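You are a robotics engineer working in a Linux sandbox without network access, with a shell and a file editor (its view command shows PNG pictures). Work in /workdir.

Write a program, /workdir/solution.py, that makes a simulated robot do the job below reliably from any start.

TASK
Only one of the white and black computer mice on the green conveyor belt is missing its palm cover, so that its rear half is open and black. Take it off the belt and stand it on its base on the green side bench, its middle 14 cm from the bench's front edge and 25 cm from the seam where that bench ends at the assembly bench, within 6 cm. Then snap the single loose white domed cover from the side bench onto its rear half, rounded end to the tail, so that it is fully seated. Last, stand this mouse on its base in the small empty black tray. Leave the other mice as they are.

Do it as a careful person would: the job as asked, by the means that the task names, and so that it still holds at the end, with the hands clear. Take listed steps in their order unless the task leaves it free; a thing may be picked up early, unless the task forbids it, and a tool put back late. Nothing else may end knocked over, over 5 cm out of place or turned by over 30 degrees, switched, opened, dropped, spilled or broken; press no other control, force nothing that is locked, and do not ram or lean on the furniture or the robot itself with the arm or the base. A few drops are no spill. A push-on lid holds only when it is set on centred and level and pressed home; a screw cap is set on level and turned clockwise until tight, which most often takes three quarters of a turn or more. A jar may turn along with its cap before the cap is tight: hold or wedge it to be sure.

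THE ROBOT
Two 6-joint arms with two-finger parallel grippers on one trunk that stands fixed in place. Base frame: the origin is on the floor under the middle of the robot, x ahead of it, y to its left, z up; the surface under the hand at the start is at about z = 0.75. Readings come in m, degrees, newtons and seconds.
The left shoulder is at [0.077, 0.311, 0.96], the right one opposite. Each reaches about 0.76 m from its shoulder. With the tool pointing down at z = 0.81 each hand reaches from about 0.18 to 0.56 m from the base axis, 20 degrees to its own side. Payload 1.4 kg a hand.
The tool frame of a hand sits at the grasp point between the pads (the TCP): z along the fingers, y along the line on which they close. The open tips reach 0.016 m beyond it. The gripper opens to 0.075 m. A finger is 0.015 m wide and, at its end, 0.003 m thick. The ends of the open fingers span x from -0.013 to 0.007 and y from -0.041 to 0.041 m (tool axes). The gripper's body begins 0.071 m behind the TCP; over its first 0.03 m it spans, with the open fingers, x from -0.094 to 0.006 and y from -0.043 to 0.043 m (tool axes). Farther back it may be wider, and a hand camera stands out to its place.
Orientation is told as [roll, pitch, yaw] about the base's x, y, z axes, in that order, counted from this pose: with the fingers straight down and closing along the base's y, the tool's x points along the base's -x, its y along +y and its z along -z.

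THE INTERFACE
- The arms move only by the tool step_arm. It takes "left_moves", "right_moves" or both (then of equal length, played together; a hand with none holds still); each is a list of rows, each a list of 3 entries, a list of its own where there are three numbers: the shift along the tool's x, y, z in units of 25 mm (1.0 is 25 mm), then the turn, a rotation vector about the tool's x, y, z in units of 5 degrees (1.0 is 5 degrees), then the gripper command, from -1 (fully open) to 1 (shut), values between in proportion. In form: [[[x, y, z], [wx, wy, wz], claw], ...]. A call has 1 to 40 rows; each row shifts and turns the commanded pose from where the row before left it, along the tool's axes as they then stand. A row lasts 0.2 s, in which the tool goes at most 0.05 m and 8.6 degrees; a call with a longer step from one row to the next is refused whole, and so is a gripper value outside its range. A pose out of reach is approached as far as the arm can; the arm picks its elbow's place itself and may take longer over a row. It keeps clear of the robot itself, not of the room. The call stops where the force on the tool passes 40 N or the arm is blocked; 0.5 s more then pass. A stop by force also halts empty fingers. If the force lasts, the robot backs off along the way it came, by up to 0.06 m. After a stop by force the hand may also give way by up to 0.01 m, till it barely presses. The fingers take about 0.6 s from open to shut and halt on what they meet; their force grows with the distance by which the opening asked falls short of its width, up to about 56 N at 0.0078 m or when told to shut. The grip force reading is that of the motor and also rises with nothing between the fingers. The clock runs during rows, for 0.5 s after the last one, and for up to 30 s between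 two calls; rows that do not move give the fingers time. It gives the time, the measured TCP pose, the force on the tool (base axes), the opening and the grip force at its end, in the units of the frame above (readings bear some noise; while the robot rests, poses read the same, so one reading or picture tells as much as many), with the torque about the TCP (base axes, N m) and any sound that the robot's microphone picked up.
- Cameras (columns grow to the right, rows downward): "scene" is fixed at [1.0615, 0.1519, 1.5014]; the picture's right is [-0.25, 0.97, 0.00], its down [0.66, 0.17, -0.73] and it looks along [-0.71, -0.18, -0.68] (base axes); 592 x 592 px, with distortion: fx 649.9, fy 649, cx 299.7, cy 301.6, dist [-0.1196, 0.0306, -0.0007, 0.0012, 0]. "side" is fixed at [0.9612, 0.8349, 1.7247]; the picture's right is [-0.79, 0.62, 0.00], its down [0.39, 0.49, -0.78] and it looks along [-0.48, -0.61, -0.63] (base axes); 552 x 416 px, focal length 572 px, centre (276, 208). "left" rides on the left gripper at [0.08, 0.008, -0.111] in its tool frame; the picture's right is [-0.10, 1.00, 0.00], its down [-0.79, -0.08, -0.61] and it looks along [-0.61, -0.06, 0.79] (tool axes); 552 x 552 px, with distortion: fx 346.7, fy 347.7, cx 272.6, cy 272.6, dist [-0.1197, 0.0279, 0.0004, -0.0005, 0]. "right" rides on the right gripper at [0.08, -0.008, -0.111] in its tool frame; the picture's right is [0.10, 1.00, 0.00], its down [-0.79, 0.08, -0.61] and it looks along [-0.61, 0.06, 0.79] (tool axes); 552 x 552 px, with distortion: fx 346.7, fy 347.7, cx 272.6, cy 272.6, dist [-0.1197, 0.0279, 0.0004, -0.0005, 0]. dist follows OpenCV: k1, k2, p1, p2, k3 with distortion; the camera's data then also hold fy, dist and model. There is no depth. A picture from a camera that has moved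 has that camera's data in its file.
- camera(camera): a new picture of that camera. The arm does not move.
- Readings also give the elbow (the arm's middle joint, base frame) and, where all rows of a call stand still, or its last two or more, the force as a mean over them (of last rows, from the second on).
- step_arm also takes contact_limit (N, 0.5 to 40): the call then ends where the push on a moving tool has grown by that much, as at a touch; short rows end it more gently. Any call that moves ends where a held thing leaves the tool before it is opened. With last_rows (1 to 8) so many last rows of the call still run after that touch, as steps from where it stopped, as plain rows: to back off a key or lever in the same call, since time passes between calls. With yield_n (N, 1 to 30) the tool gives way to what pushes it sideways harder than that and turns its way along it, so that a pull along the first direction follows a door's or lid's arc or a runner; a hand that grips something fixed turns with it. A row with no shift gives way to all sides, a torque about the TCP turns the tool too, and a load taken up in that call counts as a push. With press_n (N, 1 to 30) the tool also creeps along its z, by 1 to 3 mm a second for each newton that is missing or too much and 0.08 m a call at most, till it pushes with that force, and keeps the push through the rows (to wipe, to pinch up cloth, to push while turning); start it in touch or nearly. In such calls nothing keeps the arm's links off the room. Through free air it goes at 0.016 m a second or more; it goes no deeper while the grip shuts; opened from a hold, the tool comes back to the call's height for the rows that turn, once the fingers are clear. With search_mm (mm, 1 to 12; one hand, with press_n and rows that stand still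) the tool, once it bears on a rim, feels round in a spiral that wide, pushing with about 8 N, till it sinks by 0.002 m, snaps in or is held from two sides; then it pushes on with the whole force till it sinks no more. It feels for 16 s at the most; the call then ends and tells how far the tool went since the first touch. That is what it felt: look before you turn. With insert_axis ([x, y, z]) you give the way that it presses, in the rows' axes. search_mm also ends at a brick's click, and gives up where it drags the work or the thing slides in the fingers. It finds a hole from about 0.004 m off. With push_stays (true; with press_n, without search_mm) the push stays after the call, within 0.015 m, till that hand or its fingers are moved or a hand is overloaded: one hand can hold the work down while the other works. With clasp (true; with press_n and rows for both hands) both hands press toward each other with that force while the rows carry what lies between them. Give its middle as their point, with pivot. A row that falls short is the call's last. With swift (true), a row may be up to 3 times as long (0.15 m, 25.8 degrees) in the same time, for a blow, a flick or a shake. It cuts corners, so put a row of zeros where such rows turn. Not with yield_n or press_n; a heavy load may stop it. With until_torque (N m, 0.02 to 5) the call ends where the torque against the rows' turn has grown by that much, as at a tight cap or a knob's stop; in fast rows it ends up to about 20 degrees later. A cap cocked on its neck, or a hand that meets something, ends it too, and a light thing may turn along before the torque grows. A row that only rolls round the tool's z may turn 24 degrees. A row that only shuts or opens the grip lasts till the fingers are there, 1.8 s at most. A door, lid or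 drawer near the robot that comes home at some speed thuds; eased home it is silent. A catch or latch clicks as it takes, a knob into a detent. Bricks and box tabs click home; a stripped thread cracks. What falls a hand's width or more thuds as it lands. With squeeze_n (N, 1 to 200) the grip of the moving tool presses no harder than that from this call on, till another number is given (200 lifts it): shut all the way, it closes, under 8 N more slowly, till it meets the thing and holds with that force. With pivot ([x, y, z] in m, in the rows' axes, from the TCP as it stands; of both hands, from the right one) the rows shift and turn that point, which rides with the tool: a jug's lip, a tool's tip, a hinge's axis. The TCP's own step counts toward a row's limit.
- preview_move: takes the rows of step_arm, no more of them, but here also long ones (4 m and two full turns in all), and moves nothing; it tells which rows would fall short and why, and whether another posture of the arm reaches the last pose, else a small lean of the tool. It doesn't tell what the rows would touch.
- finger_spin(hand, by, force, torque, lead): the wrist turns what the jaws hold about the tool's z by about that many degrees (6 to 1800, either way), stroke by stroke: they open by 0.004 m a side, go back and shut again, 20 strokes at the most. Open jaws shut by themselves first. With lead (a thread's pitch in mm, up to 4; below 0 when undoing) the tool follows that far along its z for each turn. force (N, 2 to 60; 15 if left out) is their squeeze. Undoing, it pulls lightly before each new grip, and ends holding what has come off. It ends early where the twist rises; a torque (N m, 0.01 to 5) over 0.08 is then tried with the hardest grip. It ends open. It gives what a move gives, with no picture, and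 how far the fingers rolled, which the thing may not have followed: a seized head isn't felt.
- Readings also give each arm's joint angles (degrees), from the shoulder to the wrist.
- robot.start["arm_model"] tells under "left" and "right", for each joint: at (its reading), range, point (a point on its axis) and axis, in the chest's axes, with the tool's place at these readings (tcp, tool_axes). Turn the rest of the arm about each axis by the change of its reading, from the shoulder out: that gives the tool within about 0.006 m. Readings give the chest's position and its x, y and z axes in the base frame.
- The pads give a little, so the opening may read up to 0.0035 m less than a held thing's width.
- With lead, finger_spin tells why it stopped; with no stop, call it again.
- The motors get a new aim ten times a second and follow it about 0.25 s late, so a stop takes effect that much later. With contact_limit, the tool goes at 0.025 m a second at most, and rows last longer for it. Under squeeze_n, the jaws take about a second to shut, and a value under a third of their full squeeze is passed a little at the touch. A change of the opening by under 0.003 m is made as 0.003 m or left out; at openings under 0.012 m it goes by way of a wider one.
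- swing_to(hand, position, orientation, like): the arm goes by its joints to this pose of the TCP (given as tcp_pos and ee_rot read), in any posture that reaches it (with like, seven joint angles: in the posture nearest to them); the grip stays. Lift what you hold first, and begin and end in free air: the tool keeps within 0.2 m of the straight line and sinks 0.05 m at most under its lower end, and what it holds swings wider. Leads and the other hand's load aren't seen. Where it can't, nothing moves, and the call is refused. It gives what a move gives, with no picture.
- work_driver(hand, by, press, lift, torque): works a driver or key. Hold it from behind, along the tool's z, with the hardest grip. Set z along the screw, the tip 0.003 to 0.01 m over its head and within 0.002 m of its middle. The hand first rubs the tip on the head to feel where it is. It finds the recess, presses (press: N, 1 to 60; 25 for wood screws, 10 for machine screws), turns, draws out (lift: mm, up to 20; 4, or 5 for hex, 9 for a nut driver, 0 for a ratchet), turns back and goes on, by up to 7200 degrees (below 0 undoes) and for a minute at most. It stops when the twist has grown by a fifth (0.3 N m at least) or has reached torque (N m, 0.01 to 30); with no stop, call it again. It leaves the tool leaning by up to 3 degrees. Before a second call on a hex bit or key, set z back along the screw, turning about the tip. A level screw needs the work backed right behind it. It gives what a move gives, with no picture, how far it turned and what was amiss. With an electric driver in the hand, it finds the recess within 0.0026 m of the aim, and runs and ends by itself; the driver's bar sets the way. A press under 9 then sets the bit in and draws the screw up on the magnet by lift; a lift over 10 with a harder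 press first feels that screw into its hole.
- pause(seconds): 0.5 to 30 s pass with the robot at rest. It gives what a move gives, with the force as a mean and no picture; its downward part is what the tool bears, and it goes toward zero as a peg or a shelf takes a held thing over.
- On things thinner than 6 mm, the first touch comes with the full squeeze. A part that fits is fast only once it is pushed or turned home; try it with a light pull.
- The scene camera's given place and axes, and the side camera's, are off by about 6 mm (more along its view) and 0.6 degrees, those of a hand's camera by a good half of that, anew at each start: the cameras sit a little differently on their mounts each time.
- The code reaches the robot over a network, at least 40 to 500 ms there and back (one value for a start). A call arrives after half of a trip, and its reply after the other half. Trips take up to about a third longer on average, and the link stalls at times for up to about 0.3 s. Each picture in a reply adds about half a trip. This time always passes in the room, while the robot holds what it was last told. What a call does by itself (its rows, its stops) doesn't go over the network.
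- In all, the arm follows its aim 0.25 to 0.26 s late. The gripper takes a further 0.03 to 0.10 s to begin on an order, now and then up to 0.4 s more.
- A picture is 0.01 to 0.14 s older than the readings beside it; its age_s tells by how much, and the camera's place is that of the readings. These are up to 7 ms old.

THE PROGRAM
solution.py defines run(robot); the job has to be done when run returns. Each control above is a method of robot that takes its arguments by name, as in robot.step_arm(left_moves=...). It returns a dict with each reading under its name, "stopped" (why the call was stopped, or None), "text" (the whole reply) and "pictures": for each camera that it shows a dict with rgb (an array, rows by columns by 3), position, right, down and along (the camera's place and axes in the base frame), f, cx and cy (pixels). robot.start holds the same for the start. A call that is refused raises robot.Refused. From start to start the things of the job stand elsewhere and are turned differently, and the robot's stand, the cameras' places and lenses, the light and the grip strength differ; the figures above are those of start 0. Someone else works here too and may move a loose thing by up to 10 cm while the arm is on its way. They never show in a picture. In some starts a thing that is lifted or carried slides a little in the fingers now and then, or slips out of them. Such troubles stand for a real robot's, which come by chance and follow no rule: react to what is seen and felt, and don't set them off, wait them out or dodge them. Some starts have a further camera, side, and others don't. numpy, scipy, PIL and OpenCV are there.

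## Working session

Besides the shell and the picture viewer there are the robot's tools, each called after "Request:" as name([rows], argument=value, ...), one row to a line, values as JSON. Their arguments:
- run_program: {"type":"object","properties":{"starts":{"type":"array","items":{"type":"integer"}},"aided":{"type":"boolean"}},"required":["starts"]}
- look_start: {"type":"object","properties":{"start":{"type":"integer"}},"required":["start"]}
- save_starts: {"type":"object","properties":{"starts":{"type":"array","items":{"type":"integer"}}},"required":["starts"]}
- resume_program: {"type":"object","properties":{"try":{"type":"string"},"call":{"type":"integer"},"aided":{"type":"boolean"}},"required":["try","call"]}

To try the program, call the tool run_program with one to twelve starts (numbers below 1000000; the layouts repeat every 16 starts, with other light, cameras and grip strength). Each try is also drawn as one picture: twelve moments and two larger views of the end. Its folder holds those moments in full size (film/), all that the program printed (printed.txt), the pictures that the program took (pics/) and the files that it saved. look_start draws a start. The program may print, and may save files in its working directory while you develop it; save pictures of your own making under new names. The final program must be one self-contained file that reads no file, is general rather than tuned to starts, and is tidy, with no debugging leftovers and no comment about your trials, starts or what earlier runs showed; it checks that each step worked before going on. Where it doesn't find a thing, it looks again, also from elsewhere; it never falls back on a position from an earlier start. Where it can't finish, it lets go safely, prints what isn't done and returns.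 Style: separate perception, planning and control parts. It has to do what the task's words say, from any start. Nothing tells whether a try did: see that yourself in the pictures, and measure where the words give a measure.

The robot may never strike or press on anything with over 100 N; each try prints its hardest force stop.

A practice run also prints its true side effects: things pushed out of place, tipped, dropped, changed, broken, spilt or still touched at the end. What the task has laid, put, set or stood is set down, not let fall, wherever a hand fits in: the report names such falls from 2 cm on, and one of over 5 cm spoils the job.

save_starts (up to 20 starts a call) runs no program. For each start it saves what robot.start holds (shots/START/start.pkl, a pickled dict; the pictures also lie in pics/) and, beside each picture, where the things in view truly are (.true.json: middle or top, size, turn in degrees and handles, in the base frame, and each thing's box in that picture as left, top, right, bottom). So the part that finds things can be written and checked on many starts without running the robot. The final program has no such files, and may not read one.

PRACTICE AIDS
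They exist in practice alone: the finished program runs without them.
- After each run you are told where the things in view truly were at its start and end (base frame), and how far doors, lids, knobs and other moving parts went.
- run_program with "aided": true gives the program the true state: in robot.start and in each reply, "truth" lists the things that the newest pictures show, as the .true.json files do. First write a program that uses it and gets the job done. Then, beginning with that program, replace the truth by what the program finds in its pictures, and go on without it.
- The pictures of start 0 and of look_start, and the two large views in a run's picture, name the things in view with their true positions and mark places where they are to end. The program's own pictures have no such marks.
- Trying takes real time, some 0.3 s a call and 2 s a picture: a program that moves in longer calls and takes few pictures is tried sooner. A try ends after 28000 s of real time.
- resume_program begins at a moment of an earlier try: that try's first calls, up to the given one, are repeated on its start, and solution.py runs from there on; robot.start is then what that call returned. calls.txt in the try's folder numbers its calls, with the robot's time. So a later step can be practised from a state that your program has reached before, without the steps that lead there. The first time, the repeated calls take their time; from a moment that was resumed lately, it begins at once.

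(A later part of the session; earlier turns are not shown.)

Request:
run_program(starts=[454929,720001,533537,17,269730,476546,647431,571204])

```text
start 454929: the program ran to its end; ended at 319 s after 156 calls; force stops 0; side effects: none; picture: runs/057_start454929/film.png
truly, at the start (base frame, m): loose-covered mouse middle [0.527, 0.21, 0.772], turned -153.0 degrees; side bench top [0.29, 0.13, 0.75], turned -90.0 degrees; black tray top [0.233, -0.307, 0.754], turned 3.0 degrees; bag of light guides middle [0.305, 0.55, 0.798], turned -90.0 degrees; white palm cover middle [0.29, -0.02, 0.762], turned -90.0 degrees; left mouse button middle [0.504, 0.689, 0.78], turned to -0.0 degrees (shut 0.0, open 1.0); yellow thumb button middle [0.514, 0.673, 0.775], slid to -0.0 (shut 0.0, open 0.001); frosted light guide middle [0.465, -0.165, 0.757], turned -81.0 degrees; black parts tray middle [0.233, -0.307, 0.76], turned 3.0 degrees; scroll wheel middle [0.5, 0.709, 0.777], turned to -0.0 degrees (shut 0.0, open 360.0); frosted light guide middle [0.48, -0.188, 0.759], turned 0.0 degrees; yellow speed button middle [0.524, 0.703, 0.787], slid to -0.0 (shut 0.0, open 0.001); frosted light guide middle [0.495, -0.189, 0.758], turned -134.0 degrees; frosted light guide middle [0.493, -0.175, 0.752], turned -157.0 degrees; frosted light guide middle [0.498, -0.201, 0.76], turned -110.0 degrees; frosted light guide middle [0.505, -0.214, 0.77], turned -180.0 degrees
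truly, at the end (base frame, m): loose-covered mouse middle [0.233, -0.309, 0.773], turned -154.0 degrees; side bench top [0.29, 0.13, 0.75], turned -90.0 degrees; black tray top [0.233, -0.307, 0.754], turned 3.0 degrees; bag of light guides middle [0.305, 0.55, 0.798], turned -90.0 degrees; white palm cover middle [0.249, -0.343, 0.778], turned -155.0 degrees; frosted light guide middle [0.237, -0.318, 0.782], turned -154.0 degrees; yellow speed button middle [0.228, -0.3, 0.788], slid to -0.0 (shut 0.0, open 0.001); yellow thumb button middle [0.199, -0.311, 0.776], slid to -0.0 (shut 0.0, open 0.001); left mouse button middle [0.205, -0.293, 0.781], turned to -0.0 degrees (shut 0.0, open 1.0); black parts tray middle [0.233, -0.307, 0.76], turned 3.0 degrees; right mouse button middle [0.238, -0.277, 0.781], turned to -0.0 degrees (shut 0.0, open 1.0); scroll wheel middle [0.218, -0.277, 0.778], turned to -0.0 degrees (shut 0.0, open 360.0); right mouse button middle [0.524, 0.368, 0.78], turned to -0.0 degrees (shut 0.0, open 1.0); scroll wheel middle [0.516, 0.35, 0.777], turned to -0.0 degrees (shut 0.0, open 360.0); left mouse button middle [0.524, 0.332, 0.78], turned to -0.0 degrees (shut 0.0, open 1.0); yellow speed button middle [0.541, 0.35, 0.787], slid to -0.0 (shut 0.0, open 0.001)
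truly, parts that move: left mouse button turns from 0 (shut) to 1 (open) degrees: -0 at the start, -0 to -0 on the way, -0 at the end; yellow thumb button slides from 0 (shut) to 1 (open) mm: -0 at the start, -0 to -0 on the way, -0 at the end; scroll wheel turns from 0 (shut) to 360 (open) degrees: -0 at the start, -0 to -0 on the way, -0 at the end; yellow speed button slides from 0 (shut) to 1 (open) mm: -0 at the start, -0 to -0 on the way, -0 at the end; right mouse button turns from 0 (shut) to 1 (open) degrees: -0 at the start, -0 to -0 on the way, -0 at the end; scroll wheel turns from 0 (shut) to 360 (open) degrees: -0 at the start, -0 to -0 on the way, -0 at the end; left mouse button turns from 0 (shut) to 1 (open) degrees: -0 at the start, -0 to -0 on the way, -0 at the end; left mouse button turns from 0 (shut) to 1 (open) degrees: -0 at the start, -0 to -0 on the way, -0 at the end
Done.
end 156 t=318

start 720001: the program ran to its end; ended at 316 s after 162 calls; force stops 0; side effects: none; picture: runs/057_start720001/film.png
truly, at the start (base frame, m): loose-covered mouse middle [0.527, 0.21, 0.772], turned -153.0 degrees; side bench top [0.29, 0.13, 0.75], turned -90.0 degrees; black tray top [0.233, -0.307, 0.754], turned 3.0 degrees; bag of light guides middle [0.305, 0.55, 0.798], turned -90.0 degrees; white palm cover middle [0.29, -0.02, 0.762], turned -90.0 degrees; frosted light guide middle [0.465, -0.165, 0.757], turned -81.0 degrees; frosted light guide middle [0.48, -0.188, 0.759], turned 0.0 degrees; left mouse button middle [0.504, 0.689, 0.78], turned to -0.0 degrees (shut 0.0, open 1.0); frosted light guide middle [0.493, -0.175, 0.752], turned -157.0 degrees; frosted light guide middle [0.495, -0.189, 0.758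], turned -134.0 degrees; frosted light guide middle [0.498, -0.201, 0.76], turned -110.0 degrees; scroll wheel middle [0.5, 0.709, 0.777], turned to -0.0 degrees (shut 0.0, open 360.0); left mouse button middle [0.508, 0.026, 0.78], turned to -0.0 degrees (shut 0.0, open 1.0); frosted light guide middle [0.505, -0.214, 0.77], turned -180.0 degrees; yellow thumb button middle [0.518, 0.01, 0.775], slid to -0.0 (shut 0.0, open 0.001); frosted light guide middle [0.506, -0.218, 0.761], turned -111.0 degrees
truly, at the end (base frame, m): loose-covered mouse middle [0.232, -0.313, 0.773], turned -153.0 degrees; side bench top [0.29, 0.13, 0.75], turned -90.0 degrees; black tray top [0.233, -0.307, 0.754], turned 3.0 degrees; bag of light guides middle [0.305, 0.55, 0.798], turned -90.0 degrees; white palm cover middle [0.249, -0.347, 0.778], turned -154.0 degrees; frosted light guide middle [0.236, -0.322, 0.782], turned -153.0 degrees; yellow speed button middle [0.227, -0.304, 0.788], slid to -0.0 (shut 0.0, open 0.001); yellow thumb button middle [0.198, -0.315, 0.776], slid to -0.0 (shut 0.0, open 0.001); left mouse button middle [0.203, -0.297, 0.781], turned to -0.0 degrees (shut 0.0, open 1.0); right mouse button middle [0.236, -0.281, 0.781], turned to -0.0 degrees (shut 0.0, open 1.0); black parts tray middle [0.233, -0.307, 0.76], turned 3.0 degrees; scroll wheel middle [0.216, -0.282, 0.778], turned to 0.0 degrees (shut 0.0, open 360.0); right mouse button middle [0.524, 0.368, 0.78], turned to -0.0 degrees (shut 0.0, open 1.0); scroll wheel middle [0.516, 0.35, 0.777], turned to -0.0 degrees (shut 0.0, open 360.0); left mouse button middle [0.524, 0.332, 0.78], turned to -0.0 degrees (shut 0.0, open 1.0); yellow speed button middle [0.541, 0.35, 0.787], slid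 to -0.0 (shut 0.0, open 0.001)
truly, parts that move: left mouse button turns from 0 (shut) to 1 (open) degrees: -0 at the start, -0 to -0 on the way, -0 at the end; scroll wheel turns from 0 (shut) to 360 (open) degrees: -0 at the start, -0 to -0 on the way, 0 at the end; left mouse button turns from 0 (shut) to 1 (open) degrees: -0 at the start, -0 to -0 on the way, -0 at the end; yellow thumb button slides from 0 (shut) to 1 (open) mm: -0 at the start, -0 to -0 on the way, -0 at the end; left mouse button turns from 0 (shut) to 1 (open) degrees: -0 at the start, -0 to -0 on the way, -0 at the end; right mouse button turns from 0 (shut) to 1 (open) degrees: -0 at the start, -0 to -0 on the way, -0 at the end; scroll wheel turns from 0 (shut) to 360 (open) degrees: -0 at the start, -0 to -0 on the way, -0 at the end; left mouse button turns from 0 (shut) to 1 (open) degrees: -0 at the start, -0 to -0 on the way, -0 at the end
Done.
end 162 t=316

start 533537: the program ran to its end; ended at 284 s after 159 calls; force stops 0; side effects: none; picture: runs/057_start533537/film.png
truly, at the start (base frame, m): loose-covered mouse middle [0.527, 0.21, 0.772], turned -153.0 degrees; side bench top [0.29, 0.13, 0.75], turned -90.0 degrees; black tray top [0.233, -0.307, 0.754], turned 3.0 degrees; bag of light guides middle [0.305, 0.55, 0.798], turned -90.0 degrees; white palm cover middle [0.29, -0.02, 0.762], turned -90.0 degrees; frosted light guide middle [0.465, -0.165, 0.757], turned -81.0 degrees; frosted light guide middle [0.48, -0.188, 0.759], turned 0.0 degrees; frosted light guide middle [0.493, -0.175, 0.752], turned -157.0 degrees; frosted light guide middle [0.495, -0.189, 0.758], turned -134.0 degrees; frosted light guide middle [0.498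, -0.201, 0.76], turned -110.0 degrees; black parts tray middle [0.233, -0.307, 0.76], turned 3.0 degrees; frosted light guide middle [0.505, -0.214, 0.77], turned -180.0 degrees; frosted light guide middle [0.506, -0.218, 0.761], turned -111.0 degrees; left mouse button middle [0.504, 0.689, 0.78], turned to -0.0 degrees (shut 0.0, open 1.0); frosted light guide middle [0.52, -0.202, 0.767], turned 52.0 degrees; left mouse button middle [0.508, 0.026, 0.78], turned to -0.0 degrees (shut 0.0, open 1.0)
truly, at the end (base frame, m): loose-covered mouse middle [0.234, -0.31, 0.773], turned -147.0 degrees; side bench top [0.29, 0.13, 0.75], turned -90.0 degrees; black tray top [0.233, -0.307, 0.754], turned 3.0 degrees; bag of light guides middle [0.305, 0.55, 0.798], turned -90.0 degrees; white palm cover middle [0.255, -0.343, 0.778], turned -147.0 degrees; frosted light guide middle [0.24, -0.319, 0.782], turned -147.0 degrees; yellow speed button middle [0.229, -0.302, 0.788], slid to -0.0 (shut 0.0, open 0.001); yellow thumb button middle [0.201, -0.317, 0.776], slid to -0.0 (shut 0.0, open 0.001); left mouse button middle [0.204, -0.298, 0.781], turned to -0.0 degrees (shut 0.0, open 1.0); black parts tray middle [0.233, -0.307, 0.76], turned 3.0 degrees; right mouse button middle [0.235, -0.278, 0.781], turned to -0.0 degrees (shut 0.0, open 1.0); scroll wheel middle [0.215, -0.281, 0.778], turned to 0.0 degrees (shut 0.0, open 360.0); right mouse button middle [0.524, 0.368, 0.78], turned to -0.0 degrees (shut 0.0, open 1.0); scroll wheel middle [0.516, 0.35, 0.777], turned to -0.0 degrees (shut 0.0, open 360.0); left mouse button middle [0.524, 0.332, 0.78], turned to -0.0 degrees (shut 0.0, open 1.0); yellow speed button middle [0.541, 0.35, 0.787], slid to -0.0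 (shut 0.0, open 0.001)
truly, parts that move: left mouse button turns from 0 (shut) to 1 (open) degrees: -0 at the start, -0 to -0 on the way, -0 at the end; left mouse button turns from 0 (shut) to 1 (open) degrees: -0 at the start, -0 to -0 on the way, -0 at the end; left mouse button turns from 0 (shut) to 1 (open) degrees: -0 at the start, -0 to -0 on the way, -0 at the end; right mouse button turns from 0 (shut) to 1 (open) degrees: -0 at the start, -0 to -0 on the way, -0 at the end; scroll wheel turns from 0 (shut) to 360 (open) degrees: -0 at the start, -0 to -0 on the way, -0 at the end; left mouse button turns from 0 (shut) to 1 (open) degrees: -0 at the start, -0 to -0 on the way, -0 at the end; yellow speed button slides from 0 (shut) to 1 (open) mm: -0 at the start, -0 to -0 on the way, -0 at the end; yellow thumb button slides from 0 (shut) to 1 (open) mm: -0 at the start, -0 to -0 on the way, -0 at the end
Done.
end 159 t=283

start 17: the program ran to its end; ended at 270 s after 154 calls; force stops 0; side effects: none; picture: runs/057_start17/film.png
truly, at the start (base frame, m): loose-covered mouse middle [0.527, 0.21, 0.772], turned -153.0 degrees; side bench top [0.29, 0.13, 0.75], turned -90.0 degrees; black tray top [0.233, -0.307, 0.754], turned 3.0 degrees; bag of light guides middle [0.305, 0.55, 0.798], turned -90.0 degrees; white palm cover middle [0.29, -0.02, 0.762], turned -90.0 degrees; left mouse button middle [0.504, 0.689, 0.78], turned to -0.0 degrees (shut 0.0, open 1.0); scroll wheel middle [0.5, 0.709, 0.777], turned to -0.0 degrees (shut 0.0, open 360.0); yellow speed button middle [0.524, 0.703, 0.787], slid to -0.0 (shut 0.0, open 0.001); right mouse button middle [0.524, 0.368, 0.78], turned to -0.0 degrees (shut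 0.0, open 1.0); right mouse button middle [0.512, 0.724, 0.78], turned to -0.0 degrees (shut 0.0, open 1.0); scroll wheel middle [0.516, 0.35, 0.777], turned to -0.0 degrees (shut 0.0, open 360.0); finished mouse middle [0.534, 0.7, 0.772], turned -104.0 degrees; yellow speed button middle [0.541, 0.35, 0.787], slid to -0.0 (shut 0.0, open 0.001); left mouse button middle [0.524, 0.332, 0.78], turned to -0.0 degrees (shut 0.0, open 1.0); black parts tray middle [0.233, -0.307, 0.76], turned 3.0 degrees; finished mouse middle [0.551, 0.35, 0.772], turned -90.0 degrees
truly, at the end (base frame, m): loose-covered mouse middle [0.229, -0.312, 0.773], turned -154.0 degrees; side bench top [0.29, 0.13, 0.75], turned -90.0 degrees; black tray top [0.233, -0.307, 0.754], turned 3.0 degrees; bag of light guides middle [0.305, 0.55, 0.798], turned -90.0 degrees; white palm cover middle [0.246, -0.347, 0.778], turned -155.0 degrees; frosted light guide middle [0.234, -0.322, 0.782], turned -154.0 degrees; yellow speed button middle [0.225, -0.303, 0.788], slid to -0.0 (shut 0.0, open 0.001); yellow thumb button middle [0.196, -0.314, 0.776], slid to -0.0 (shut 0.0, open 0.001); left mouse button middle [0.201, -0.296, 0.781], turned to -0.0 degrees (shut 0.0, open 1.0); right mouse button middle [0.234, -0.28, 0.781], turned to -0.0 degrees (shut 0.0, open 1.0); black parts tray middle [0.233, -0.307, 0.76], turned 3.0 degrees; scroll wheel middle [0.214, -0.281, 0.778], turned to 0.0 degrees (shut 0.0, open 360.0); right mouse button middle [0.524, 0.368, 0.78], turned to -0.0 degrees (shut 0.0, open 1.0); scroll wheel middle [0.516, 0.35, 0.777], turned to -0.0 degrees (shut 0.0, open 360.0); left mouse button middle [0.524, 0.332, 0.78], turned to -0.0 degrees (shut 0.0, open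 1.0); yellow speed button middle [0.541, 0.35, 0.787], slid to -0.0 (shut 0.0, open 0.001)
truly, parts that move: left mouse button turns from 0 (shut) to 1 (open) degrees: -0 at the start, -0 to -0 on the way, -0 at the end; scroll wheel turns from 0 (shut) to 360 (open) degrees: -0 at the start, -0 to -0 on the way, -0 at the end; yellow speed button slides from 0 (shut) to 1 (open) mm: -0 at the start, -0 to -0 on the way, -0 at the end; right mouse button turns from 0 (shut) to 1 (open) degrees: -0 at the start, -0 to -0 on the way, -0 at the end; right mouse button turns from 0 (shut) to 1 (open) degrees: -0 at the start, -0 to -0 on the way, -0 at the end; scroll wheel turns from 0 (shut) to 360 (open) degrees: -0 at the start, -0 to -0 on the way, -0 at the end; left mouse button turns from 0 (shut) to 1 (open) degrees: -0 at the start, -0 to -0 on the way, -0 at the end; right mouse button turns from 0 (shut) to 1 (open) degrees: -0 at the start, -0 to -0 on the way, -0 at the end
Done.
end 154 t=269

start 269730: the program ran to its end; ended at 291 s after 161 calls; force stops 0; side effects: none; picture: runs/057_start269730/film.png
truly, at the start (base frame, m): loose-covered mouse middle [0.607, 0.21, 0.772], turned 120.0 degrees; side bench top [0.34, 0.13, 0.75], turned -90.0 degrees; black tray top [0.272, -0.299, 0.754], turned 167.0 degrees; bag of light guides middle [0.355, 0.55, 0.798], turned -90.0 degrees; white palm cover middle [0.34, -0.02, 0.762], turned -90.0 degrees; black parts tray middle [0.272, -0.299, 0.76], turned 167.0 degrees; frosted light guide middle [0.515, -0.165, 0.757], turned -81.0 degrees; left mouse button middle [0.554, 0.689, 0.78], turned to -0.0 degrees (shut 0.0, open 1.0); frosted light guide middle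 [0.53, -0.188, 0.759], turned 0.0 degrees; frosted light guide middle [0.543, -0.175, 0.752], turned -157.0 degrees; scroll wheel middle [0.55, 0.709, 0.777], turned to -0.0 degrees (shut 0.0, open 360.0); frosted light guide middle [0.545, -0.189, 0.758], turned -134.0 degrees; right mouse button middle [0.574, 0.368, 0.78], turned to -0.0 degrees (shut 0.0, open 1.0); frosted light guide middle [0.548, -0.201, 0.76], turned -110.0 degrees; frosted light guide middle [0.555, -0.214, 0.77], turned -180.0 degrees; scroll wheel middle [0.566, 0.35, 0.777], turned to -0.0 degrees (shut 0.0, open 360.0)
truly, at the end (base frame, m): loose-covered mouse middle [0.272, -0.304, 0.773], turned 167.0 degrees; side bench top [0.34, 0.13, 0.75], turned -90.0 degrees; black tray top [0.272, -0.299, 0.754], turned 167.0 degrees; bag of light guides middle [0.355, 0.55, 0.798], turned -90.0 degrees; white palm cover middle [0.263, -0.342, 0.778], turned 167.0 degrees; frosted light guide middle [0.27, -0.314, 0.782], turned 167.0 degrees; yellow speed button middle [0.274, -0.295, 0.788], slid to -0.0 (shut 0.0, open 0.001); right mouse button middle [0.296, -0.282, 0.781], turned to -0.0 degrees (shut 0.0, open 1.0); yellow thumb button middle [0.245, -0.285, 0.776], slid to -0.0 (shut 0.0, open 0.001); left mouse button middle [0.26, -0.274, 0.781], turned to -0.0 degrees (shut 0.0, open 1.0); black parts tray middle [0.272, -0.299, 0.76], turned 167.0 degrees; scroll wheel middle [0.28, -0.27, 0.778], turned to -0.0 degrees (shut 0.0, open 360.0); right mouse button middle [0.574, 0.368, 0.78], turned to -0.0 degrees (shut 0.0, open 1.0); scroll wheel middle [0.566, 0.35, 0.777], turned to -0.0 degrees (shut 0.0, open 360.0); left mouse button middle [0.574, 0.332, 0.78], turned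 to -0.0 degrees (shut 0.0, open 1.0); yellow speed button middle [0.591, 0.35, 0.787], slid to -0.0 (shut 0.0, open 0.001)
truly, parts that move: left mouse button turns from 0 (shut) to 1 (open) degrees: -0 at the start, -0 to -0 on the way, -0 at the end; scroll wheel turns from 0 (shut) to 360 (open) degrees: -0 at the start, -0 to -0 on the way, -0 at the end; right mouse button turns from 0 (shut) to 1 (open) degrees: -0 at the start, -0 to -0 on the way, -0 at the end; scroll wheel turns from 0 (shut) to 360 (open) degrees: -0 at the start, -0 to -0 on the way, -0 at the end; yellow thumb button slides from 0 (shut) to 1 (open) mm: -0 at the start, -0 to -0 on the way, -0 at the end; scroll wheel turns from 0 (shut) to 360 (open) degrees: -0 at the start, -0 to -0 on the way, -0 at the end; right mouse button turns from 0 (shut) to 1 (open) degrees: -0 at the start, -0 to -0 on the way, -0 at the end; left mouse button turns from 0 (shut) to 1 (open) degrees: -0 at the start, -0 to -0 on the way, -0 at the end
Done.
end 161 t=290

start 476546: the program ran to its end; ended at 275 s after 164 calls; force stops 0; side effects: none; picture: runs/057_start476546/film.png
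truly, at the start (base frame, m): loose-covered mouse middle [0.607, 0.21, 0.772], turned 120.0 degrees; side bench top [0.34, 0.13, 0.75], turned -90.0 degrees; black tray top [0.272, -0.299, 0.754], turned 167.0 degrees; bag of light guides middle [0.355, 0.55, 0.798], turned -90.0 degrees; white palm cover middle [0.34, -0.02, 0.762], turned -90.0 degrees; black parts tray middle [0.272, -0.299, 0.76], turned 167.0 degrees; frosted light guide middle [0.515, -0.165, 0.757], turned -81.0 degrees; frosted light guide middle [0.53, -0.188, 0.759], turned 0.0 degrees; frosted light guide middle [0.543, -0.175, 0.752], turned -157.0 degrees; frosted light guide middle [0.545, -0.189, 0.758], turned -134.0 degrees; left mouse button middle [0.558, 0.026, 0.78], turned to -0.0 degrees (shut 0.0, open 1.0); right mouse button middle [0.574, 0.368, 0.78], turned to -0.0 degrees (shut 0.0, open 1.0); scroll wheel middle [0.566, 0.35, 0.777], turned to -0.0 degrees (shut 0.0, open 360.0); frosted light guide middle [0.548, -0.201, 0.76], turned -110.0 degrees; scroll wheel middle [0.555, 0.046, 0.777], turned to -0.0 degrees (shut 0.0, open 360.0); yellow thumb button middle [0.568, 0.01, 0.775], slid to -0.0 (shut 0.0, open 0.001)
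truly, at the end (base frame, m): loose-covered mouse middle [0.274, -0.303, 0.773], turned 167.0 degrees; side bench top [0.34, 0.13, 0.75], turned -90.0 degrees; black tray top [0.272, -0.299, 0.754], turned 167.0 degrees; bag of light guides middle [0.355, 0.55, 0.798], turned -90.0 degrees; white palm cover middle [0.265, -0.341, 0.778], turned 167.0 degrees; frosted light guide middle [0.272, -0.314, 0.782], turned 167.0 degrees; yellow speed button middle [0.276, -0.294, 0.788], slid to -0.0 (shut 0.0, open 0.001); right mouse button middle [0.298, -0.282, 0.781], turned to -0.0 degrees (shut 0.0, open 1.0); yellow thumb button middle [0.247, -0.284, 0.776], slid to -0.0 (shut 0.0, open 0.001); black parts tray middle [0.272, -0.299, 0.76], turned 167.0 degrees; left mouse button middle [0.262, -0.273, 0.781], turned to -0.0 degrees (shut 0.0, open 1.0); scroll wheel middle [0.282, -0.27, 0.778], turned to -0.0 degrees (shut 0.0, open 360.0); right mouse button middle [0.574, 0.368, 0.78], turned to -0.0 degrees (shut 0.0, open 1.0); scroll wheel middle [0.566, 0.35, 0.777], turned to -0.0 degrees (shut 0.0, open 360.0); left mouse button middle [0.574, 0.332, 0.78], turned to -0.0 degrees (shut 0.0, open 1.0); yellow speed button middle [0.591, 0.35, 0.787], slid to -0.0 (shut 0.0, open 0.001)
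truly, parts that move: left mouse button turns from 0 (shut) to 1 (open) degrees: -0 at the start, -0 to -0 on the way, -0 at the end; right mouse button turns from 0 (shut) to 1 (open) degrees: -0 at the start, -0 to -0 on the way, -0 at the end; scroll wheel turns from 0 (shut) to 360 (open) degrees: -0 at the start, -0 to -0 on the way, -0 at the end; scroll wheel turns from 0 (shut) to 360 (open) degrees: -0 at the start, -0 to -0 on the way, -0 at the end; yellow thumb button slides from 0 (shut) to 1 (open) mm: -0 at the start, -0 to -0 on the way, -0 at the end; scroll wheel turns from 0 (shut) to 360 (open) degrees: -0 at the start, -0 to -0 on the way, -0 at the end; left mouse button turns from 0 (shut) to 1 (open) degrees: -0 at the start, -0 to -0 on the way, -0 at the end; yellow speed button slides from 0 (shut) to 1 (open) mm: -0 at the start, -0 to -0 on the way, -0 at the end
Done.
end 164 t=275

start 647431: the program ran to its end; ended at 283 s after 170 calls; force stops 0; side effects: none; picture: runs/057_start647431/film.png
truly, at the start (base frame, m): loose-covered mouse middle [0.625, 0.195, 0.772], turned 99.0 degrees; side bench top [0.34, 0.08, 0.75], turned -90.0 degrees; black tray top [0.289, -0.324, 0.754], turned 54.0 degrees; bag of light guides middle [0.355, 0.5, 0.798], turned -90.0 degrees; white palm cover middle [0.34, -0.07, 0.762], turned -90.0 degrees; black parts tray middle [0.289, -0.324, 0.76], turned 54.0 degrees; frosted light guide middle [0.515, -0.215, 0.757], turned -81.0 degrees; frosted light guide middle [0.53, -0.238, 0.759], turned 0.0 degrees; frosted light guide middle [0.543, -0.225, 0.752], turned -157.0 degrees; frosted light guide middle [0.545, -0.239, 0.758], turned -134.0 degrees; frosted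 light guide middle [0.548, -0.251, 0.76], turned -110.0 degrees; frosted light guide middle [0.555, -0.264, 0.77], turned -180.0 degrees; left mouse button middle [0.558, -0.024, 0.78], turned to -0.0 degrees (shut 0.0, open 1.0); yellow thumb button middle [0.568, -0.04, 0.775], slid to -0.0 (shut 0.0, open 0.001); frosted light guide middle [0.556, -0.268, 0.761], turned -111.0 degrees; scroll wheel middle [0.555, -0.004, 0.777], turned to -0.0 degrees (shut 0.0, open 360.0)
truly, at the end (base frame, m): loose-covered mouse middle [0.288, -0.323, 0.773], turned 54.0 degrees; side bench top [0.34, 0.08, 0.75], turned -90.0 degrees; black tray top [0.289, -0.324, 0.754], turned 54.0 degrees; bag of light guides middle [0.355, 0.5, 0.798], turned -90.0 degrees; right mouse button middle [0.299, -0.353, 0.781], turned to -0.0 degrees (shut 0.0, open 1.0); yellow speed button middle [0.296, -0.329, 0.788], slid to -0.0 (shut 0.0, open 0.001); scroll wheel middle [0.316, -0.343, 0.778], turned to -0.0 degrees (shut 0.0, open 360.0); frosted light guide middle [0.279, -0.317, 0.782], turned 54.0 degrees; left mouse button middle [0.32, -0.324, 0.781], turned to -0.0 degrees (shut 0.0, open 1.0); white palm cover middle [0.257, -0.3, 0.778], turned 55.0 degrees; yellow thumb button middle [0.316, -0.305, 0.776], slid to -0.0 (shut 0.0, open 0.001); black parts tray middle [0.289, -0.324, 0.76], turned 54.0 degrees; left mouse button middle [0.554, 0.639, 0.78], turned to -0.0 degrees (shut 0.0, open 1.0); right mouse button middle [0.574, 0.318, 0.78], turned to -0.0 degrees (shut 0.0, open 1.0); right mouse button middle [0.562, 0.674, 0.78], turned to -0.0 degrees (shut 0.0, open 1.0); frosted light guide middle [0.53, -0.238, 0.759], turned 0.0 degrees
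truly, parts that move: left mouse button turns from 0 (shut) to 1 (open) degrees: -0 at the start, -0 to -0 on the way, -0 at the end; yellow thumb button slides from 0 (shut) to 1 (open) mm: -0 at the start, -0 to -0 on the way, -0 at the end; scroll wheel turns from 0 (shut) to 360 (open) degrees: -0 at the start, -0 to -0 on the way, -0 at the end; left mouse button turns from 0 (shut) to 1 (open) degrees: -0 at the start, -0 to -0 on the way, -0 at the end; left mouse button turns from 0 (shut) to 1 (open) degrees: -0 at the start, -0 to -0 on the way, -0 at the end; right mouse button turns from 0 (shut) to 1 (open) degrees: -0 at the start, -0 to -0 on the way, -0 at the end; right mouse button turns from 0 (shut) to 1 (open) degrees: -0 at the start, -0 to -0 on the way, -0 at the end; right mouse button turns from 0 (shut) to 1 (open) degrees: -0 at the start, -0 to -0 on the way, -0 at the end
Done.
end 170 t=282

start 571204: the program ran to its end; ended at 279 s after 178 calls; force stops 0; side effects: none; picture: runs/057_start571204/film.png
truly, at the start (base frame, m): loose-covered mouse middle [0.577, 0.2, 0.772], turned -74.0 degrees; side bench top [0.34, 0.13, 0.75], turned -90.0 degrees; black tray top [0.292, -0.299, 0.754], turned 143.0 degrees; bag of light guides middle [0.355, 0.55, 0.798], turned -90.0 degrees; white palm cover middle [0.34, -0.02, 0.762], turned -90.0 degrees; black parts tray middle [0.292, -0.299, 0.76], turned 143.0 degrees; frosted light guide middle [0.515, -0.165, 0.757], turned -81.0 degrees; frosted light guide middle [0.53, -0.188, 0.759], turned 0.0 degrees; frosted light guide middle [0.543, -0.175, 0.752], turned -157.0 degrees; frosted light guide middle [0.545, -0.189, 0.758], turned -134.0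 degrees; left mouse button middle [0.558, 0.026, 0.78], turned to -0.0 degrees (shut 0.0, open 1.0); frosted light guide middle [0.548, -0.201, 0.76], turned -110.0 degrees; frosted light guide middle [0.555, -0.214, 0.77], turned -180.0 degrees; scroll wheel middle [0.555, 0.046, 0.777], turned to -0.0 degrees (shut 0.0, open 360.0); yellow thumb button middle [0.568, 0.01, 0.775], slid to -0.0 (shut 0.0, open 0.001); right mouse button middle [0.574, 0.368, 0.78], turned to -0.0 degrees (shut 0.0, open 1.0)
truly, at the end (base frame, m): loose-covered mouse middle [0.293, -0.298, 0.773], turned -22.0 degrees; side bench top [0.34, 0.13, 0.75], turned -90.0 degrees; black tray top [0.292, -0.299, 0.754], turned 143.0 degrees; bag of light guides middle [0.355, 0.55, 0.798], turned -90.0 degrees; left mouse button middle [0.3, -0.329, 0.781], turned to -0.0 degrees (shut 0.0, open 1.0); scroll wheel middle [0.28, -0.33, 0.778], turned to -0.0 degrees (shut 0.0, open 360.0); yellow speed button middle [0.29, -0.307, 0.788], slid to -0.0 (shut 0.0, open 0.001); right mouse button middle [0.267, -0.316, 0.781], turned to -0.0 degrees (shut 0.0, open 1.0); yellow thumb button middle [0.317, -0.321, 0.776], slid to -0.0 (shut 0.0, open 0.001); frosted light guide middle [0.297, -0.288, 0.782], turned -22.0 degrees; black parts tray middle [0.292, -0.299, 0.76], turned 143.0 degrees; white palm cover middle [0.308, -0.262, 0.778], turned -23.0 degrees; right mouse button middle [0.574, 0.368, 0.78], turned to -0.0 degrees (shut 0.0, open 1.0); scroll wheel middle [0.566, 0.35, 0.777], turned to -0.0 degrees (shut 0.0, open 360.0); left mouse button middle [0.574, 0.332, 0.78], turned to -0.0 degrees (shut 0.0, open 1.0); left mouse button middle [0.554, 0.689, 0.78], turned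 to -0.0 degrees (shut 0.0, open 1.0)
truly, parts that move: left mouse button turns from 0 (shut) to 1 (open) degrees: -0 at the start, -0 to -0 on the way, -0 at the end; scroll wheel turns from 0 (shut) to 360 (open) degrees: -0 at the start, -0 to -0 on the way, -0 at the end; yellow thumb button slides from 0 (shut) to 1 (open) mm: -0 at the start, -0 to -0 on the way, -0 at the end; right mouse button turns from 0 (shut) to 1 (open) degrees: -0 at the start, -0 to -0 on the way, -0 at the end; left mouse button turns from 0 (shut) to 1 (open) degrees: -0 at the start, -0 to -0 on the way, -0 at the end; yellow speed button slides from 0 (shut) to 1 (open) mm: -0 at the start, -0 to -0 on the way, -0 at the end; left mouse button turns from 0 (shut) to 1 (open) degrees: -0 at the start, -0 to -0 on the way, -0 at the end; scroll wheel turns from 0 (shut) to 360 (open) degrees: -0 at the start, -0 to -0 on the way, -0 at the end
Done.
end 178 t=278
```

```bash
cd /workdir/dev; cat src/41_plan.py src/60_arm.py
```

```text
# ======================================================================================
# Planning: where to look from, how to hold a thing, and which way to carry it
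# ======================================================================================

HOVER = 50 * MM                                 # from this height the hand goes straight down to a thing
CARRY_HEIGHTS = np.array([22, 36, 44, 50]) * MM
RELAY_COST = 30.0                               # of setting a thing down on the way, to take it anew
RETRY_COST = 8.0                                # of a grasp, for each time that it has been tried
THUMB_BUTTONS = [(y, z) for y in range(-26, 5, 3) for z in (19, 23, 27)]


def tool_rotation(heading, tilt):
    """Fingers down, leaning towards the heading; the camera is on the side away from it."""
    return turn("z", heading) @ turn("y", -tilt) @ DOWN


def heading_of(tool):
    return np.degrees(np.arctan2(-tool[0, 1], tool[1, 1]))


def viewpoint(side, mount, place, heading, distance):
    """A tool pose from which the hand's camera sees a place beside the fingers and past the robot's stand,
    looking roughly along the heading."""
    options = []
    for by in range(-180, 180, 15):
        for tilt in (0, 10, 20, 30):
            R = tool_rotation(heading + by, tilt)
            ray = R @ mount[:3, :3] @ unit([0, -0.2, 1])
            T = pose(place - distance * ray - R @ mount[:3, 3], R)
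            T[2, 3] = max(T[2, 3], TABLE_HEIGHT + 0.12)
            eye = apply(T, mount[:3, 3])
            hidden = (STAND_FRONT - np.interp(STAND_TOP, [place[2], eye[2]], [place[0] - 0.08, eye[0]])) / MM
            options.append((abs(by) + 1.5 * tilt + 4 * max(hidden, 0) + 50 * max(8 - joint_room(side, T), 0), T))
    return min(options, key=lambda option: option[0])[1]


def tips_at(y, z, heading, tilt=0):
    """The tool's pose in the mouse's frame with the fingertips at y and z (mm); heading 90 is towards the tail."""
    return pose((0, y * MM, z * MM), tool_rotation(heading, tilt)) @ pose((0, 0, -16 * MM))


def mouse_grasps(tilts):
    """(cost, tool pose) of the ways to pinch the mouse's base from the sides, behind or before its thumb buttons.

    Before them, only fingers that lean well towards the tail keep their load off the main buttons.
    """
    grasps = []
    for heading in (90, -90):
        for tilt in tilts:
            at_nose = 14.0 if heading > 0 and tilt >= 36 else 50.0
            for places, cost in ((range(20, 37), 0.0), (range(-34, -47, -1), at_nose)):
                for y in places:
                    tool = tips_at(y, 4 + 6 * np.sin(np.radians(tilt)), heading, tilt)
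                    finger = apply(tool, np.r_[np.reshape(FINGER_TIP, (-1, 3)), FINGER_ROOT] * MM)[:, 1:] / MM
                    rim = cv2.convexHull(finger.astype(np.float32))
                    if max(cv2.pointPolygonTest(rim, point, True) for point in THUMB_BUTTONS) < -4:
                        grasps.append((cost + 0.006 * tilt ** 2 + (heading < 0), tool))
                        break
    return grasps


def held_by_nose(mouse_in_tool):
    return apply(inv(mouse_in_tool), (0, 0, 16 * MM))[1] < -20 * MM


def cover_grasps():
    return [(0.4 * abs(tilt) + 20 * (heading < 0), inv(SEAT) @ tips_at(24, 18, heading, tilt))
            for heading in (90, -90) for tilt in (0, -8, 10, 20, 30)]


def hand_balls():
    """Centres (tool frame) and radii of balls that fill the lower part of the open hand and its camera."""
    edge = [[4, 2, 13, 4], [-3, 2, 13, 4], [3, 3, 0, 4], [-14, 2, 0, 4], [3, 4, -12, 5], [-25, 2, -12, 5],
            [0, 8, -30, 8], [-40, 4, -30, 8], [0, 18, -60, 12], [-75, 12, -68, 14], [-88, -37, -76, 12]]
    one = np.array(edge, float) + [0, 37.5, 0, 0]
    balls = np.r_[one, one * [1, -1, 1, 1], [[80, 0, -111, 26]]] * MM
    return balls[:, :3], balls[:, 3]


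GRASPS = {"open mouse": mouse_grasps((0, 8, 16, 24, 28, 32, 36, 40, 44, 47)),
          "mouse": mouse_grasps((0, 8, 16, 24, 30)),
          "cover": cover_grasps()}
HAND_POINTS, HAND_RADII = hand_balls()


def clearance(points, radii, obstacles):
    """The least distance between each set of balls and the obstacles."""
    least = np.ones(points.shape[:-2])
    for thing in obstacles:
        half_x, half_y, corner, wall, ridge = (np.array(entry) * MM for entry in BLOCKS[thing.kind])
        local = apply(inv(level(thing.T)), points)
        d = abs(local[..., :2]) - [half_x - corner, half_y - corner]
        beside = np.linalg.norm(np.maximum(d, 0), axis=-1) + np.minimum(d.max(-1), 0) - corner
        beside, above = np.maximum(beside, -beside - wall), local[..., 2] - np.interp(local[..., 1], *ridge)
        distance = np.where((beside > 0) & (above > 0), np.hypot(beside, above), np.maximum(beside, above))
        least = np.minimum(least, (distance - radii).min(-1))
    return least


def footprint(kind):
    half_x, half_y, corner = BLOCKS[kind][:3]
    flanks = [[x, y, 0] for x in (-half_x, half_x) for y in np.linspace(corner - half_y, half_y - corner, 5)]
    return np.r_[rounded_rectangle(half_x, half_y, corner, 0), flanks] * MM


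def hold_costs(side, kind, frame, poses, obstacles):
    """For each pose of a thing in a frame and each grasp, what it costs to take it or set it down there.

    The frame is one that the arm has seen, with the arm's own errors in it. That decides what is in reach,
    while the room around the hand is that of the level table. What can't be done costs infinitely much.
    """
    costs, grasps = map(np.array, zip(*GRASPS[kind]))
    tools = np.asarray(poses)[:, None] @ grasps
    room = np.minimum(joint_room(side, frame @ tools), joint_room(side, pose(HOVER * UP) @ frame @ tools) + 5)
    hand = placed((frame if propped(frame) else level(frame)) @ tools, HAND_POINTS)
    free = clearance(hand, HAND_RADII, obstacles) / MM
    total = costs / 2 + 0.03 * np.maximum(25 - room, 0) ** 2 + 0.4 * np.maximum(15 - free, 0)
    return np.where((room > 3) & (free > 0), total, np.inf)


def link_costs(kind, starts, ends, obstacles):
    """The least cost of taking a thing from each start to each end, with either arm; both are (frame, poses)."""
    return np.min([hold_costs(side, kind, *starts, obstacles)[:, None] + hold_costs(side, kind, *ends, obstacles)
                   for side in SIDES], (0, 3))


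def free_spots(kind, bench, obstacles):
    """Poses, in the side bench's frame, at which a thing can be set down on it."""
    spots = np.array([flat_pose(x, y, 0, yaw) for x in (0.10, 0.14, 0.18) for y in np.arange(0.06, 0.31, 0.04)
                      for yaw in range(0, 360, 15)])
    return spots[clearance(placed(bench @ spots, footprint(kind)), 0, obstacles) > 0.03]


def carried_over(start, end, height):
    """The pose of a thing that rested at the start, turned like the end and held over it at a height (z)."""
    return pose((*end[:2, 3], height), turn("z", yaw_of(end) - yaw_of(start)) @ start[:3, :3])


def carry_height(side, thing, end, grasp, obstacles):
    """The lowest height over the table at which the straight way to the end is free and within reach, or None."""
    points = np.r_[HAND_POINTS, apply(inv(grasp), footprint(thing.kind))]
    radii = np.r_[HAND_RADII, np.zeros(len(points) - len(HAND_RADII))]

    def way(start, height):
        A, B = (carried_over(start, place, TABLE_HEIGHT + height) @ grasp for place in (start, end))
        return np.array(straight_path(side, A, B, np.linspace(0, 1, 30)))

    for height in CARRY_HEIGHTS:
        if joint_room(side, way(thing.T, height)).min() < 0:
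            return None
        free = clearance(placed(way(level(thing.T), height), points), radii, obstacles)
        if free.min() > min(13 * MM, free[0] - MM) or (height == CARRY_HEIGHTS[-1] and free.min() > 0):
            return height
    return None


class Carry:
    """One way of moving a thing: arm, tool pose on the thing, where to, how high, and whether that is a relay."""

    def __init__(self, side, grasp, end, height, relay):
        self.side, self.grasp, self.end, self.height, self.relay = side, grasp, end, height, relay


def plan_carry(thing, base, ends, end_costs, bench, obstacles, sides=SIDES):
    """The best next carry that takes a thing to one of the ends, which are given in the frame of the base,
    or to a spot from which it can get there; None if there is none."""
    spots = free_spots(thing.kind, bench, obstacles)
    onward = (link_costs(thing.kind, (bench, spots), (base, ends), obstacles) + end_costs).min(1)
    targets, costs = np.r_[base @ ends, bench @ spots], np.r_[end_costs, RELAY_COST + onward]
    costs += 0.02 * abs(wrap(np.array([yaw_of(T) for T in targets]) - yaw_of(thing.T)))
    options = []
    for side in sides:
        tries = [sum(carry.side == side and carry.grasp is grasp for carry in thing.tried)
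                 for _, grasp in GRASPS[thing.kind]]
        taking = hold_costs(side, thing.kind, thing.T, [np.eye(4)], obstacles) + RETRY_COST * np.array(tries)
        setting = [hold_costs(side, thing.kind, *where, obstacles) for where in ((base, ends), (bench, spots))]
        total = taking + np.concatenate(setting) + costs[:, None]
        options += [(total[i, k], side, i, k) for i, k in np.argwhere(np.isfinite(total))]
    best_cost, best = np.inf, None
    for cost, side, i, k in sorted(options)[:300]:
        if cost >= best_cost:
            break
        grasp = GRASPS[thing.kind][k][1]
        height = carry_height(side, thing, targets[i], grasp, obstacles)
        if height is not None and cost + 0.15 * (height - CARRY_HEIGHTS[0]) / MM < best_cost:
            best_cost = cost + 0.15 * (height - CARRY_HEIGHTS[0]) / MM
            best = Carry(side, grasp, targets[i], height, i >= len(ends))
    return best


def best_end(side, tool, held, ends, costs):
    """Of the ends for a thing that the tool holds at the pose `held`, the index of the best in reach, or None."""
    tools = ends @ inv(held)
    room = np.minimum(joint_room(side, tools), joint_room(side, pose(CARRY_HEIGHTS[1] * UP) @ tools))
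    turns = abs(joints_for(side, tools) - joints_for(side, tool))[:, [0, 5]].sum(1)
    total = np.where(room > 1, costs + 0.03 * np.maximum(20 - room, 0) ** 2 + 0.1 * turns, np.inf)
    return int(total.argmin()) if np.isfinite(total.min()) else None


def hand_for_seat(mouse, cover, preferred):
    """The arm and the grasp with which to reach both a cover that lies on the mouse and its seat, or None."""
    costs = {side: hold_costs(side, "cover", mouse, [SEAT, inv(mouse) @ cover], []).mean(0) + 10 * (side != preferred)
             for side in SIDES}
    side = min(SIDES, key=lambda side: costs[side].min())
    return (side, GRASPS["cover"][costs[side].argmin()][1]) if np.isfinite(costs[side].min()) else None


def nearer_side(T):
    return "left" if T[1, 3] > 0 else "right"


def hand_over_nose(mouse):
    """The arm whose camera best gets to look over a mouse's nose at its rear."""
    return max(SIDES, key=lambda side: joint_room(side, level(mouse) @ tips_at(0, 100, 90)))


def tray_ends():
    """The mouse's possible poses in the tray's frame, and their costs."""
    turns = np.arange(-45, 46, 7.5)
    ends = [flat_pose(0, 0, TRAY_FLOOR, yaw + half) for half in (0, 180) for yaw in turns]
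    return np.array(ends), np.tile(0.002 * turns ** 2, 2)


def bench_ends(goal, cover, tray):
    """The mouse's possible poses in the goal's frame; their costs tell how hard the later steps are from there.

    If the cover lies close by, the mouse may stand a little off the goal, away from it.
    """
    to_cover = apply(inv(goal), cover[:3, 3])[:2]
    shifts = [(0, 0), -25 * MM * unit(to_cover)] if np.linalg.norm(to_cover) < 0.12 else [(0, 0)]
    ends = np.array([flat_pose(*shift, 0, yaw) for shift in shifts for yaw in np.arange(0, 360, 7.5)])
    gaps = clearance(placed(goal @ ends, footprint("mouse")), 0, [Thing("cover", cover)]) / MM
    crowding = np.where(gaps > 8, 4 * np.maximum(35 - gaps, 0), np.inf)
    seating = np.min([hold_costs(side, "cover", goal, ends @ SEAT, []).min(1) for side in SIDES], 0)
    covering = np.minimum(link_costs("cover", (cover, [np.eye(4)]), (goal, ends @ SEAT), [])[0], RELAY_COST + seating)
    in_tray, tray_costs = tray_ends()
    traying = np.minimum((link_costs("mouse", (goal, ends), (tray, in_tray), []) + tray_costs).min(1), RELAY_COST)
    return ends, crowding + 2 * covering + 0.5 * traying


# ======================================================================================
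# Control: one arm with its gripper and camera
# ======================================================================================

JOINT_FRICTION = np.array([0.16, 0.68, 0.3, 0.17, 0.3, 0.24])    # how far each joint trails its aim, in degrees
JOINT_STIFFNESS = np.array([1.4, 1.4, 1.4, 0.7, 0.17, 0.17])     # N m for each degree
MOST_SAG = 2.0                                                   # degrees; so a blocked hand doesn't push ever harder
FREE_HEIGHT = TABLE_HEIGHT + 0.085                               # an empty hand passes over the loose things here
PARKED = {"left": pose((0.28, 0.48, 0.95), tool_rotation(20, 0)),
          "right": pose((0.28, -0.46, 0.95), tool_rotation(-20, 0))}


class Trouble(Exception):
    """A step did not work."""


class NoWay(Trouble):
    """No hand has the reach and the room to carry a thing."""


class Arm:
    """Poses are in the base frame as this arm reports it; its camera measures things in that same frame."""

    def __init__(self, robot, side):
        self.robot, self.side = robot, side
        self.claw, self.heard_snap, self.slipped = -1.0, False, False
        self.stop = None                            # why the last call was cut short
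        self.sag = self.empty_sag = np.zeros(6)     # what the joints' aims need on top of the angles wanted
        self.load = self.held = None                # the thing in the fingers, and its pose in the tool frame
        self.way_back = None                        # the tool's pose after it had lifted the load, and by how much
        self.read(robot.start)
        self.aim = self.T
        self.camera = Camera(robot, side)
        self.given_mount = inv(self.T) @ self.camera.first_view.T
        self.mount, self.mount_fits = self.given_mount, []

    def read(self, reply):
        self.T = pose(reply[self.side + "_tcp_pos"], turn("xyz", reply[self.side + "_ee_rot"]) @ DOWN)
        self.gap = reply[self.side + "_finger_gap"]
        self.upward_force = reply[self.side + "_wrist_force"][2]
        self.heard_snap |= "snap" in reply["text"]
        self.slipped |= "left the tool" in reply["text"]

    def send(self, aims, **options):
        """Plays a list of commanded poses; tells whether it got to their end or near it."""
        for first in range(0, len(aims), 40):
            rows, last = [], self.aim
            for aim in aims[first:first + 40]:
                step, last = inv(last) @ aim, aim
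                rows.append([(step[:3, 3] / 0.025).tolist(), (rotvec(step) / 5).tolist(), self.claw])
            try:
                reply = self.robot.step_arm(**{self.side + "_moves": rows}, **options)
            except self.robot.Refused as refusal:
                raise Trouble("a move was refused (%s)" % refusal)
            self.read(reply)
            self.stop = reply["stopped"] or ("out of reach" if "out of reach" in reply["text"] else None)
            if self.stop:
                self.aim = self.T
                return not reply["stopped"] and gap_between(self.T, aims[-1])[0] < 0.015
            self.aim = last
        return True

    def follow(self, aims):
        """Plays commanded poses that nothing should stop."""
        if not self.send(aims):
            raise Trouble("the %s arm did not get through (%s)" % (self.side, self.stop))

    def aims_for(self, start, target, speed):
        """Commanded poses that take the tool straight to the target, each joint led by its friction."""
        distance, angle = gap_between(start, target)
        sweep = abs(joints_for(self.side, target) - joints_for(self.side, start))
        count = int(np.ceil(max(distance / (0.2 * speed), max(angle, sweep[0] + sweep[5]) / 5.0))) + 1
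        steps = np.minimum(1.0, np.minimum(np.arange(count) + 1, np.arange(count, 0, -1)) / 2)
        q, lead, aims = joints_for(self.side, start), np.zeros(6), []
        for T in straight_path(self.side, start, target, np.cumsum(steps) / steps.sum()):
            before, q = q, np.clip(joints_for(self.side, T), JOINT_LOW, JOINT_HIGH)
            lead = np.clip(lead + (q - before) / 0.08, -1, 1)
            aims.append(tool_at(self.side, q + self.sag + lead * JOINT_FRICTION))
        return aims + aims[-1:], lead

    def move(self, target, speed=0.12, within=4 * MM):
        """Goes to a pose through free air, or as near as the joints allow, and corrects until it is there."""
        q = np.clip(joints_for(self.side, target), JOINT_LOW, JOINT_HIGH)
        target = tool_at(self.side, q)
        for _ in range(5):
            aims, lead = self.aims_for(self.T, target, speed)
            self.follow(aims)
            short = np.clip((q - joints_for(self.side, self.T)) * abs(lead), -0.8, 0.8)
            self.sag = np.clip(self.sag + 0.3 * short, -MOST_SAG, MOST_SAG)
            if close(self.T, target, within, 0.4 + 300 * within):
                return

    def rise(self, height):
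        if self.T[2, 3] < height - 0.01:
            self.move(shifted(self.T, (height - self.T[2, 3]) * UP), 0.08, 0.01)

    def cross(self, target, speed, within):
        """Goes to a pose at a free height, round the robot's body."""
        for stop in [*detour(self.side, self.T, target), target]:
            self.move(stop, speed, within)

    def travel(self, target):
        """Takes the empty hand to a pose, over the things on the table."""
        if np.linalg.norm(target[:2, 3] - self.T[:2, 3]) > 0.02 or gap_between(self.T, target)[1] > 12:
            self.rise(FREE_HEIGHT)
            self.cross(shifted(target, max(FREE_HEIGHT - target[2, 3], 0) * UP), 0.18, 0.012)
        self.move(target, 0.1, 0.006)

    def park(self):
        if gap_between(self.T, PARKED[self.side])[0] > 0.03:
            self.rise(FREE_HEIGHT + 0.05)
            self.cross(PARKED[self.side], 0.2, 0.02)

    def lower(self, expected):
        """Goes down in small steps until the tool no longer follows, which it should do after the expected way.

        The joints also stick for a step or two in free air; the less the force has grown, the more lag it takes.
        """
        start, lags, forces, depth = self.T, [], [], 0.0
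        while depth < expected + 0.035:
            near = depth > expected - 0.016
            depth += (2 if near else 4) * MM
            aims, _ = self.aims_for(start, shifted(start, -depth * UP), 0.02)
            self.follow(aims[-2:])
            lags.append(depth - (start[2, 3] - self.T[2, 3]))
            forces.append(self.upward_force)
            held_back = lags[-1] / MM - max(min(lags[-6:]) / MM, -1.5)
            pushed_back = max(forces[-1] - np.median(forces[:-1]), 0) if near and len(forces) > 2 else 0
            if held_back > max(7.5 - 1.5 * pushed_back, 1.2):
                return
        raise Trouble("the %s hand found nothing to set its load on" % self.side)

    def push(self, tool, point, force):
        """Lets a point (tool frame) bear with a force vector on what it meets when the tool is at this pose."""
        q = joints_for(self.side, tool)
        moved = np.array([apply(tool_at(self.side, q + 0.01 * e), point) for e in np.eye(6)])
        torques = (moved - apply(tool, point)) / np.radians(0.01) @ force
        aim = tool_at(self.side, q + self.sag + torques / JOINT_STIFFNESS)
        self.send(straight_path(self.side, self.aim, aim, [*np.arange(1, 9) / 8, 1, 1]))

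    def ease_off(self, by):
        """Takes a push back, and lifts the tool a little."""
        self.send(straight_path(self.side, self.aim, shifted(self.T, by * UP), np.arange(1, 9) / 8))

    def holds(self):
        return self.gap > 0.054 and not self.slipped

    def shut(self, squeeze):
        self.claw, self.empty_sag, self.slipped = 1.0, self.sag, False
        self.send([self.aim] * 6, squeeze_n=squeeze)

    def open(self):
        self.send([self.T])
        self.claw, self.sag, self.load = -1.0, self.empty_sag, None
        self.send([self.aim] * 6)

    def look(self):
        """A picture of the hand's camera, with the hand itself masked."""
        view = self.camera.view()
        tool = view.T @ inv(self.given_mount)
        if self.claw < 0 and len(self.mount_fits) < 5:
            self.calibrate(view)
        view.T = tool @ self.mount
        tips, roots = fingers(np.reshape(FINGER_TIP, (-1, 3)), self.gap), fingers(FINGER_ROOT, self.gap)
        for body in [np.r_[tip, root[:3]] for tip, root in zip(tips, roots)] + list(roots) + [np.array(PALM)]:
            view.silhouette(apply(inv(self.mount), body * MM), 3, view.hidden)
        return view

    def look_at(self, place, heading, distance=0.27):
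        """A picture of the table around a pose, from a distance, with the robot's stand masked."""
        self.travel(viewpoint(self.side, self.mount, level(place)[:3, 3], heading, distance))
        view = self.look()
        mask_stand(view, STAND_FRONT + 0.01, STAND_TOP)
        return view

    def calibrate(self, view):
        """Finds how the camera really sits from the open fingertips in its picture."""
        shape = {str(k): Part(tip, "dark", open_end=-1) for k, tip in enumerate(fingers(FINGER_TIP, self.gap))}
        guess = inv(self.given_mount)
        fit = fit_shape(view, shape, guess, (0.3, 0.3, 0.3, 4, 4, 4), (16, 12, 9, 6, 4, 3, 2, 2), 2.0)
        if fit.good(0.75):
            self.mount_fits.append(np.r_[rotvec(inv(guess) @ fit.T), (inv(guess) @ fit.T)[:3, 3] / MM])
            self.mount = inv(guess @ nudge(np.median(self.mount_fits, 0)))
```

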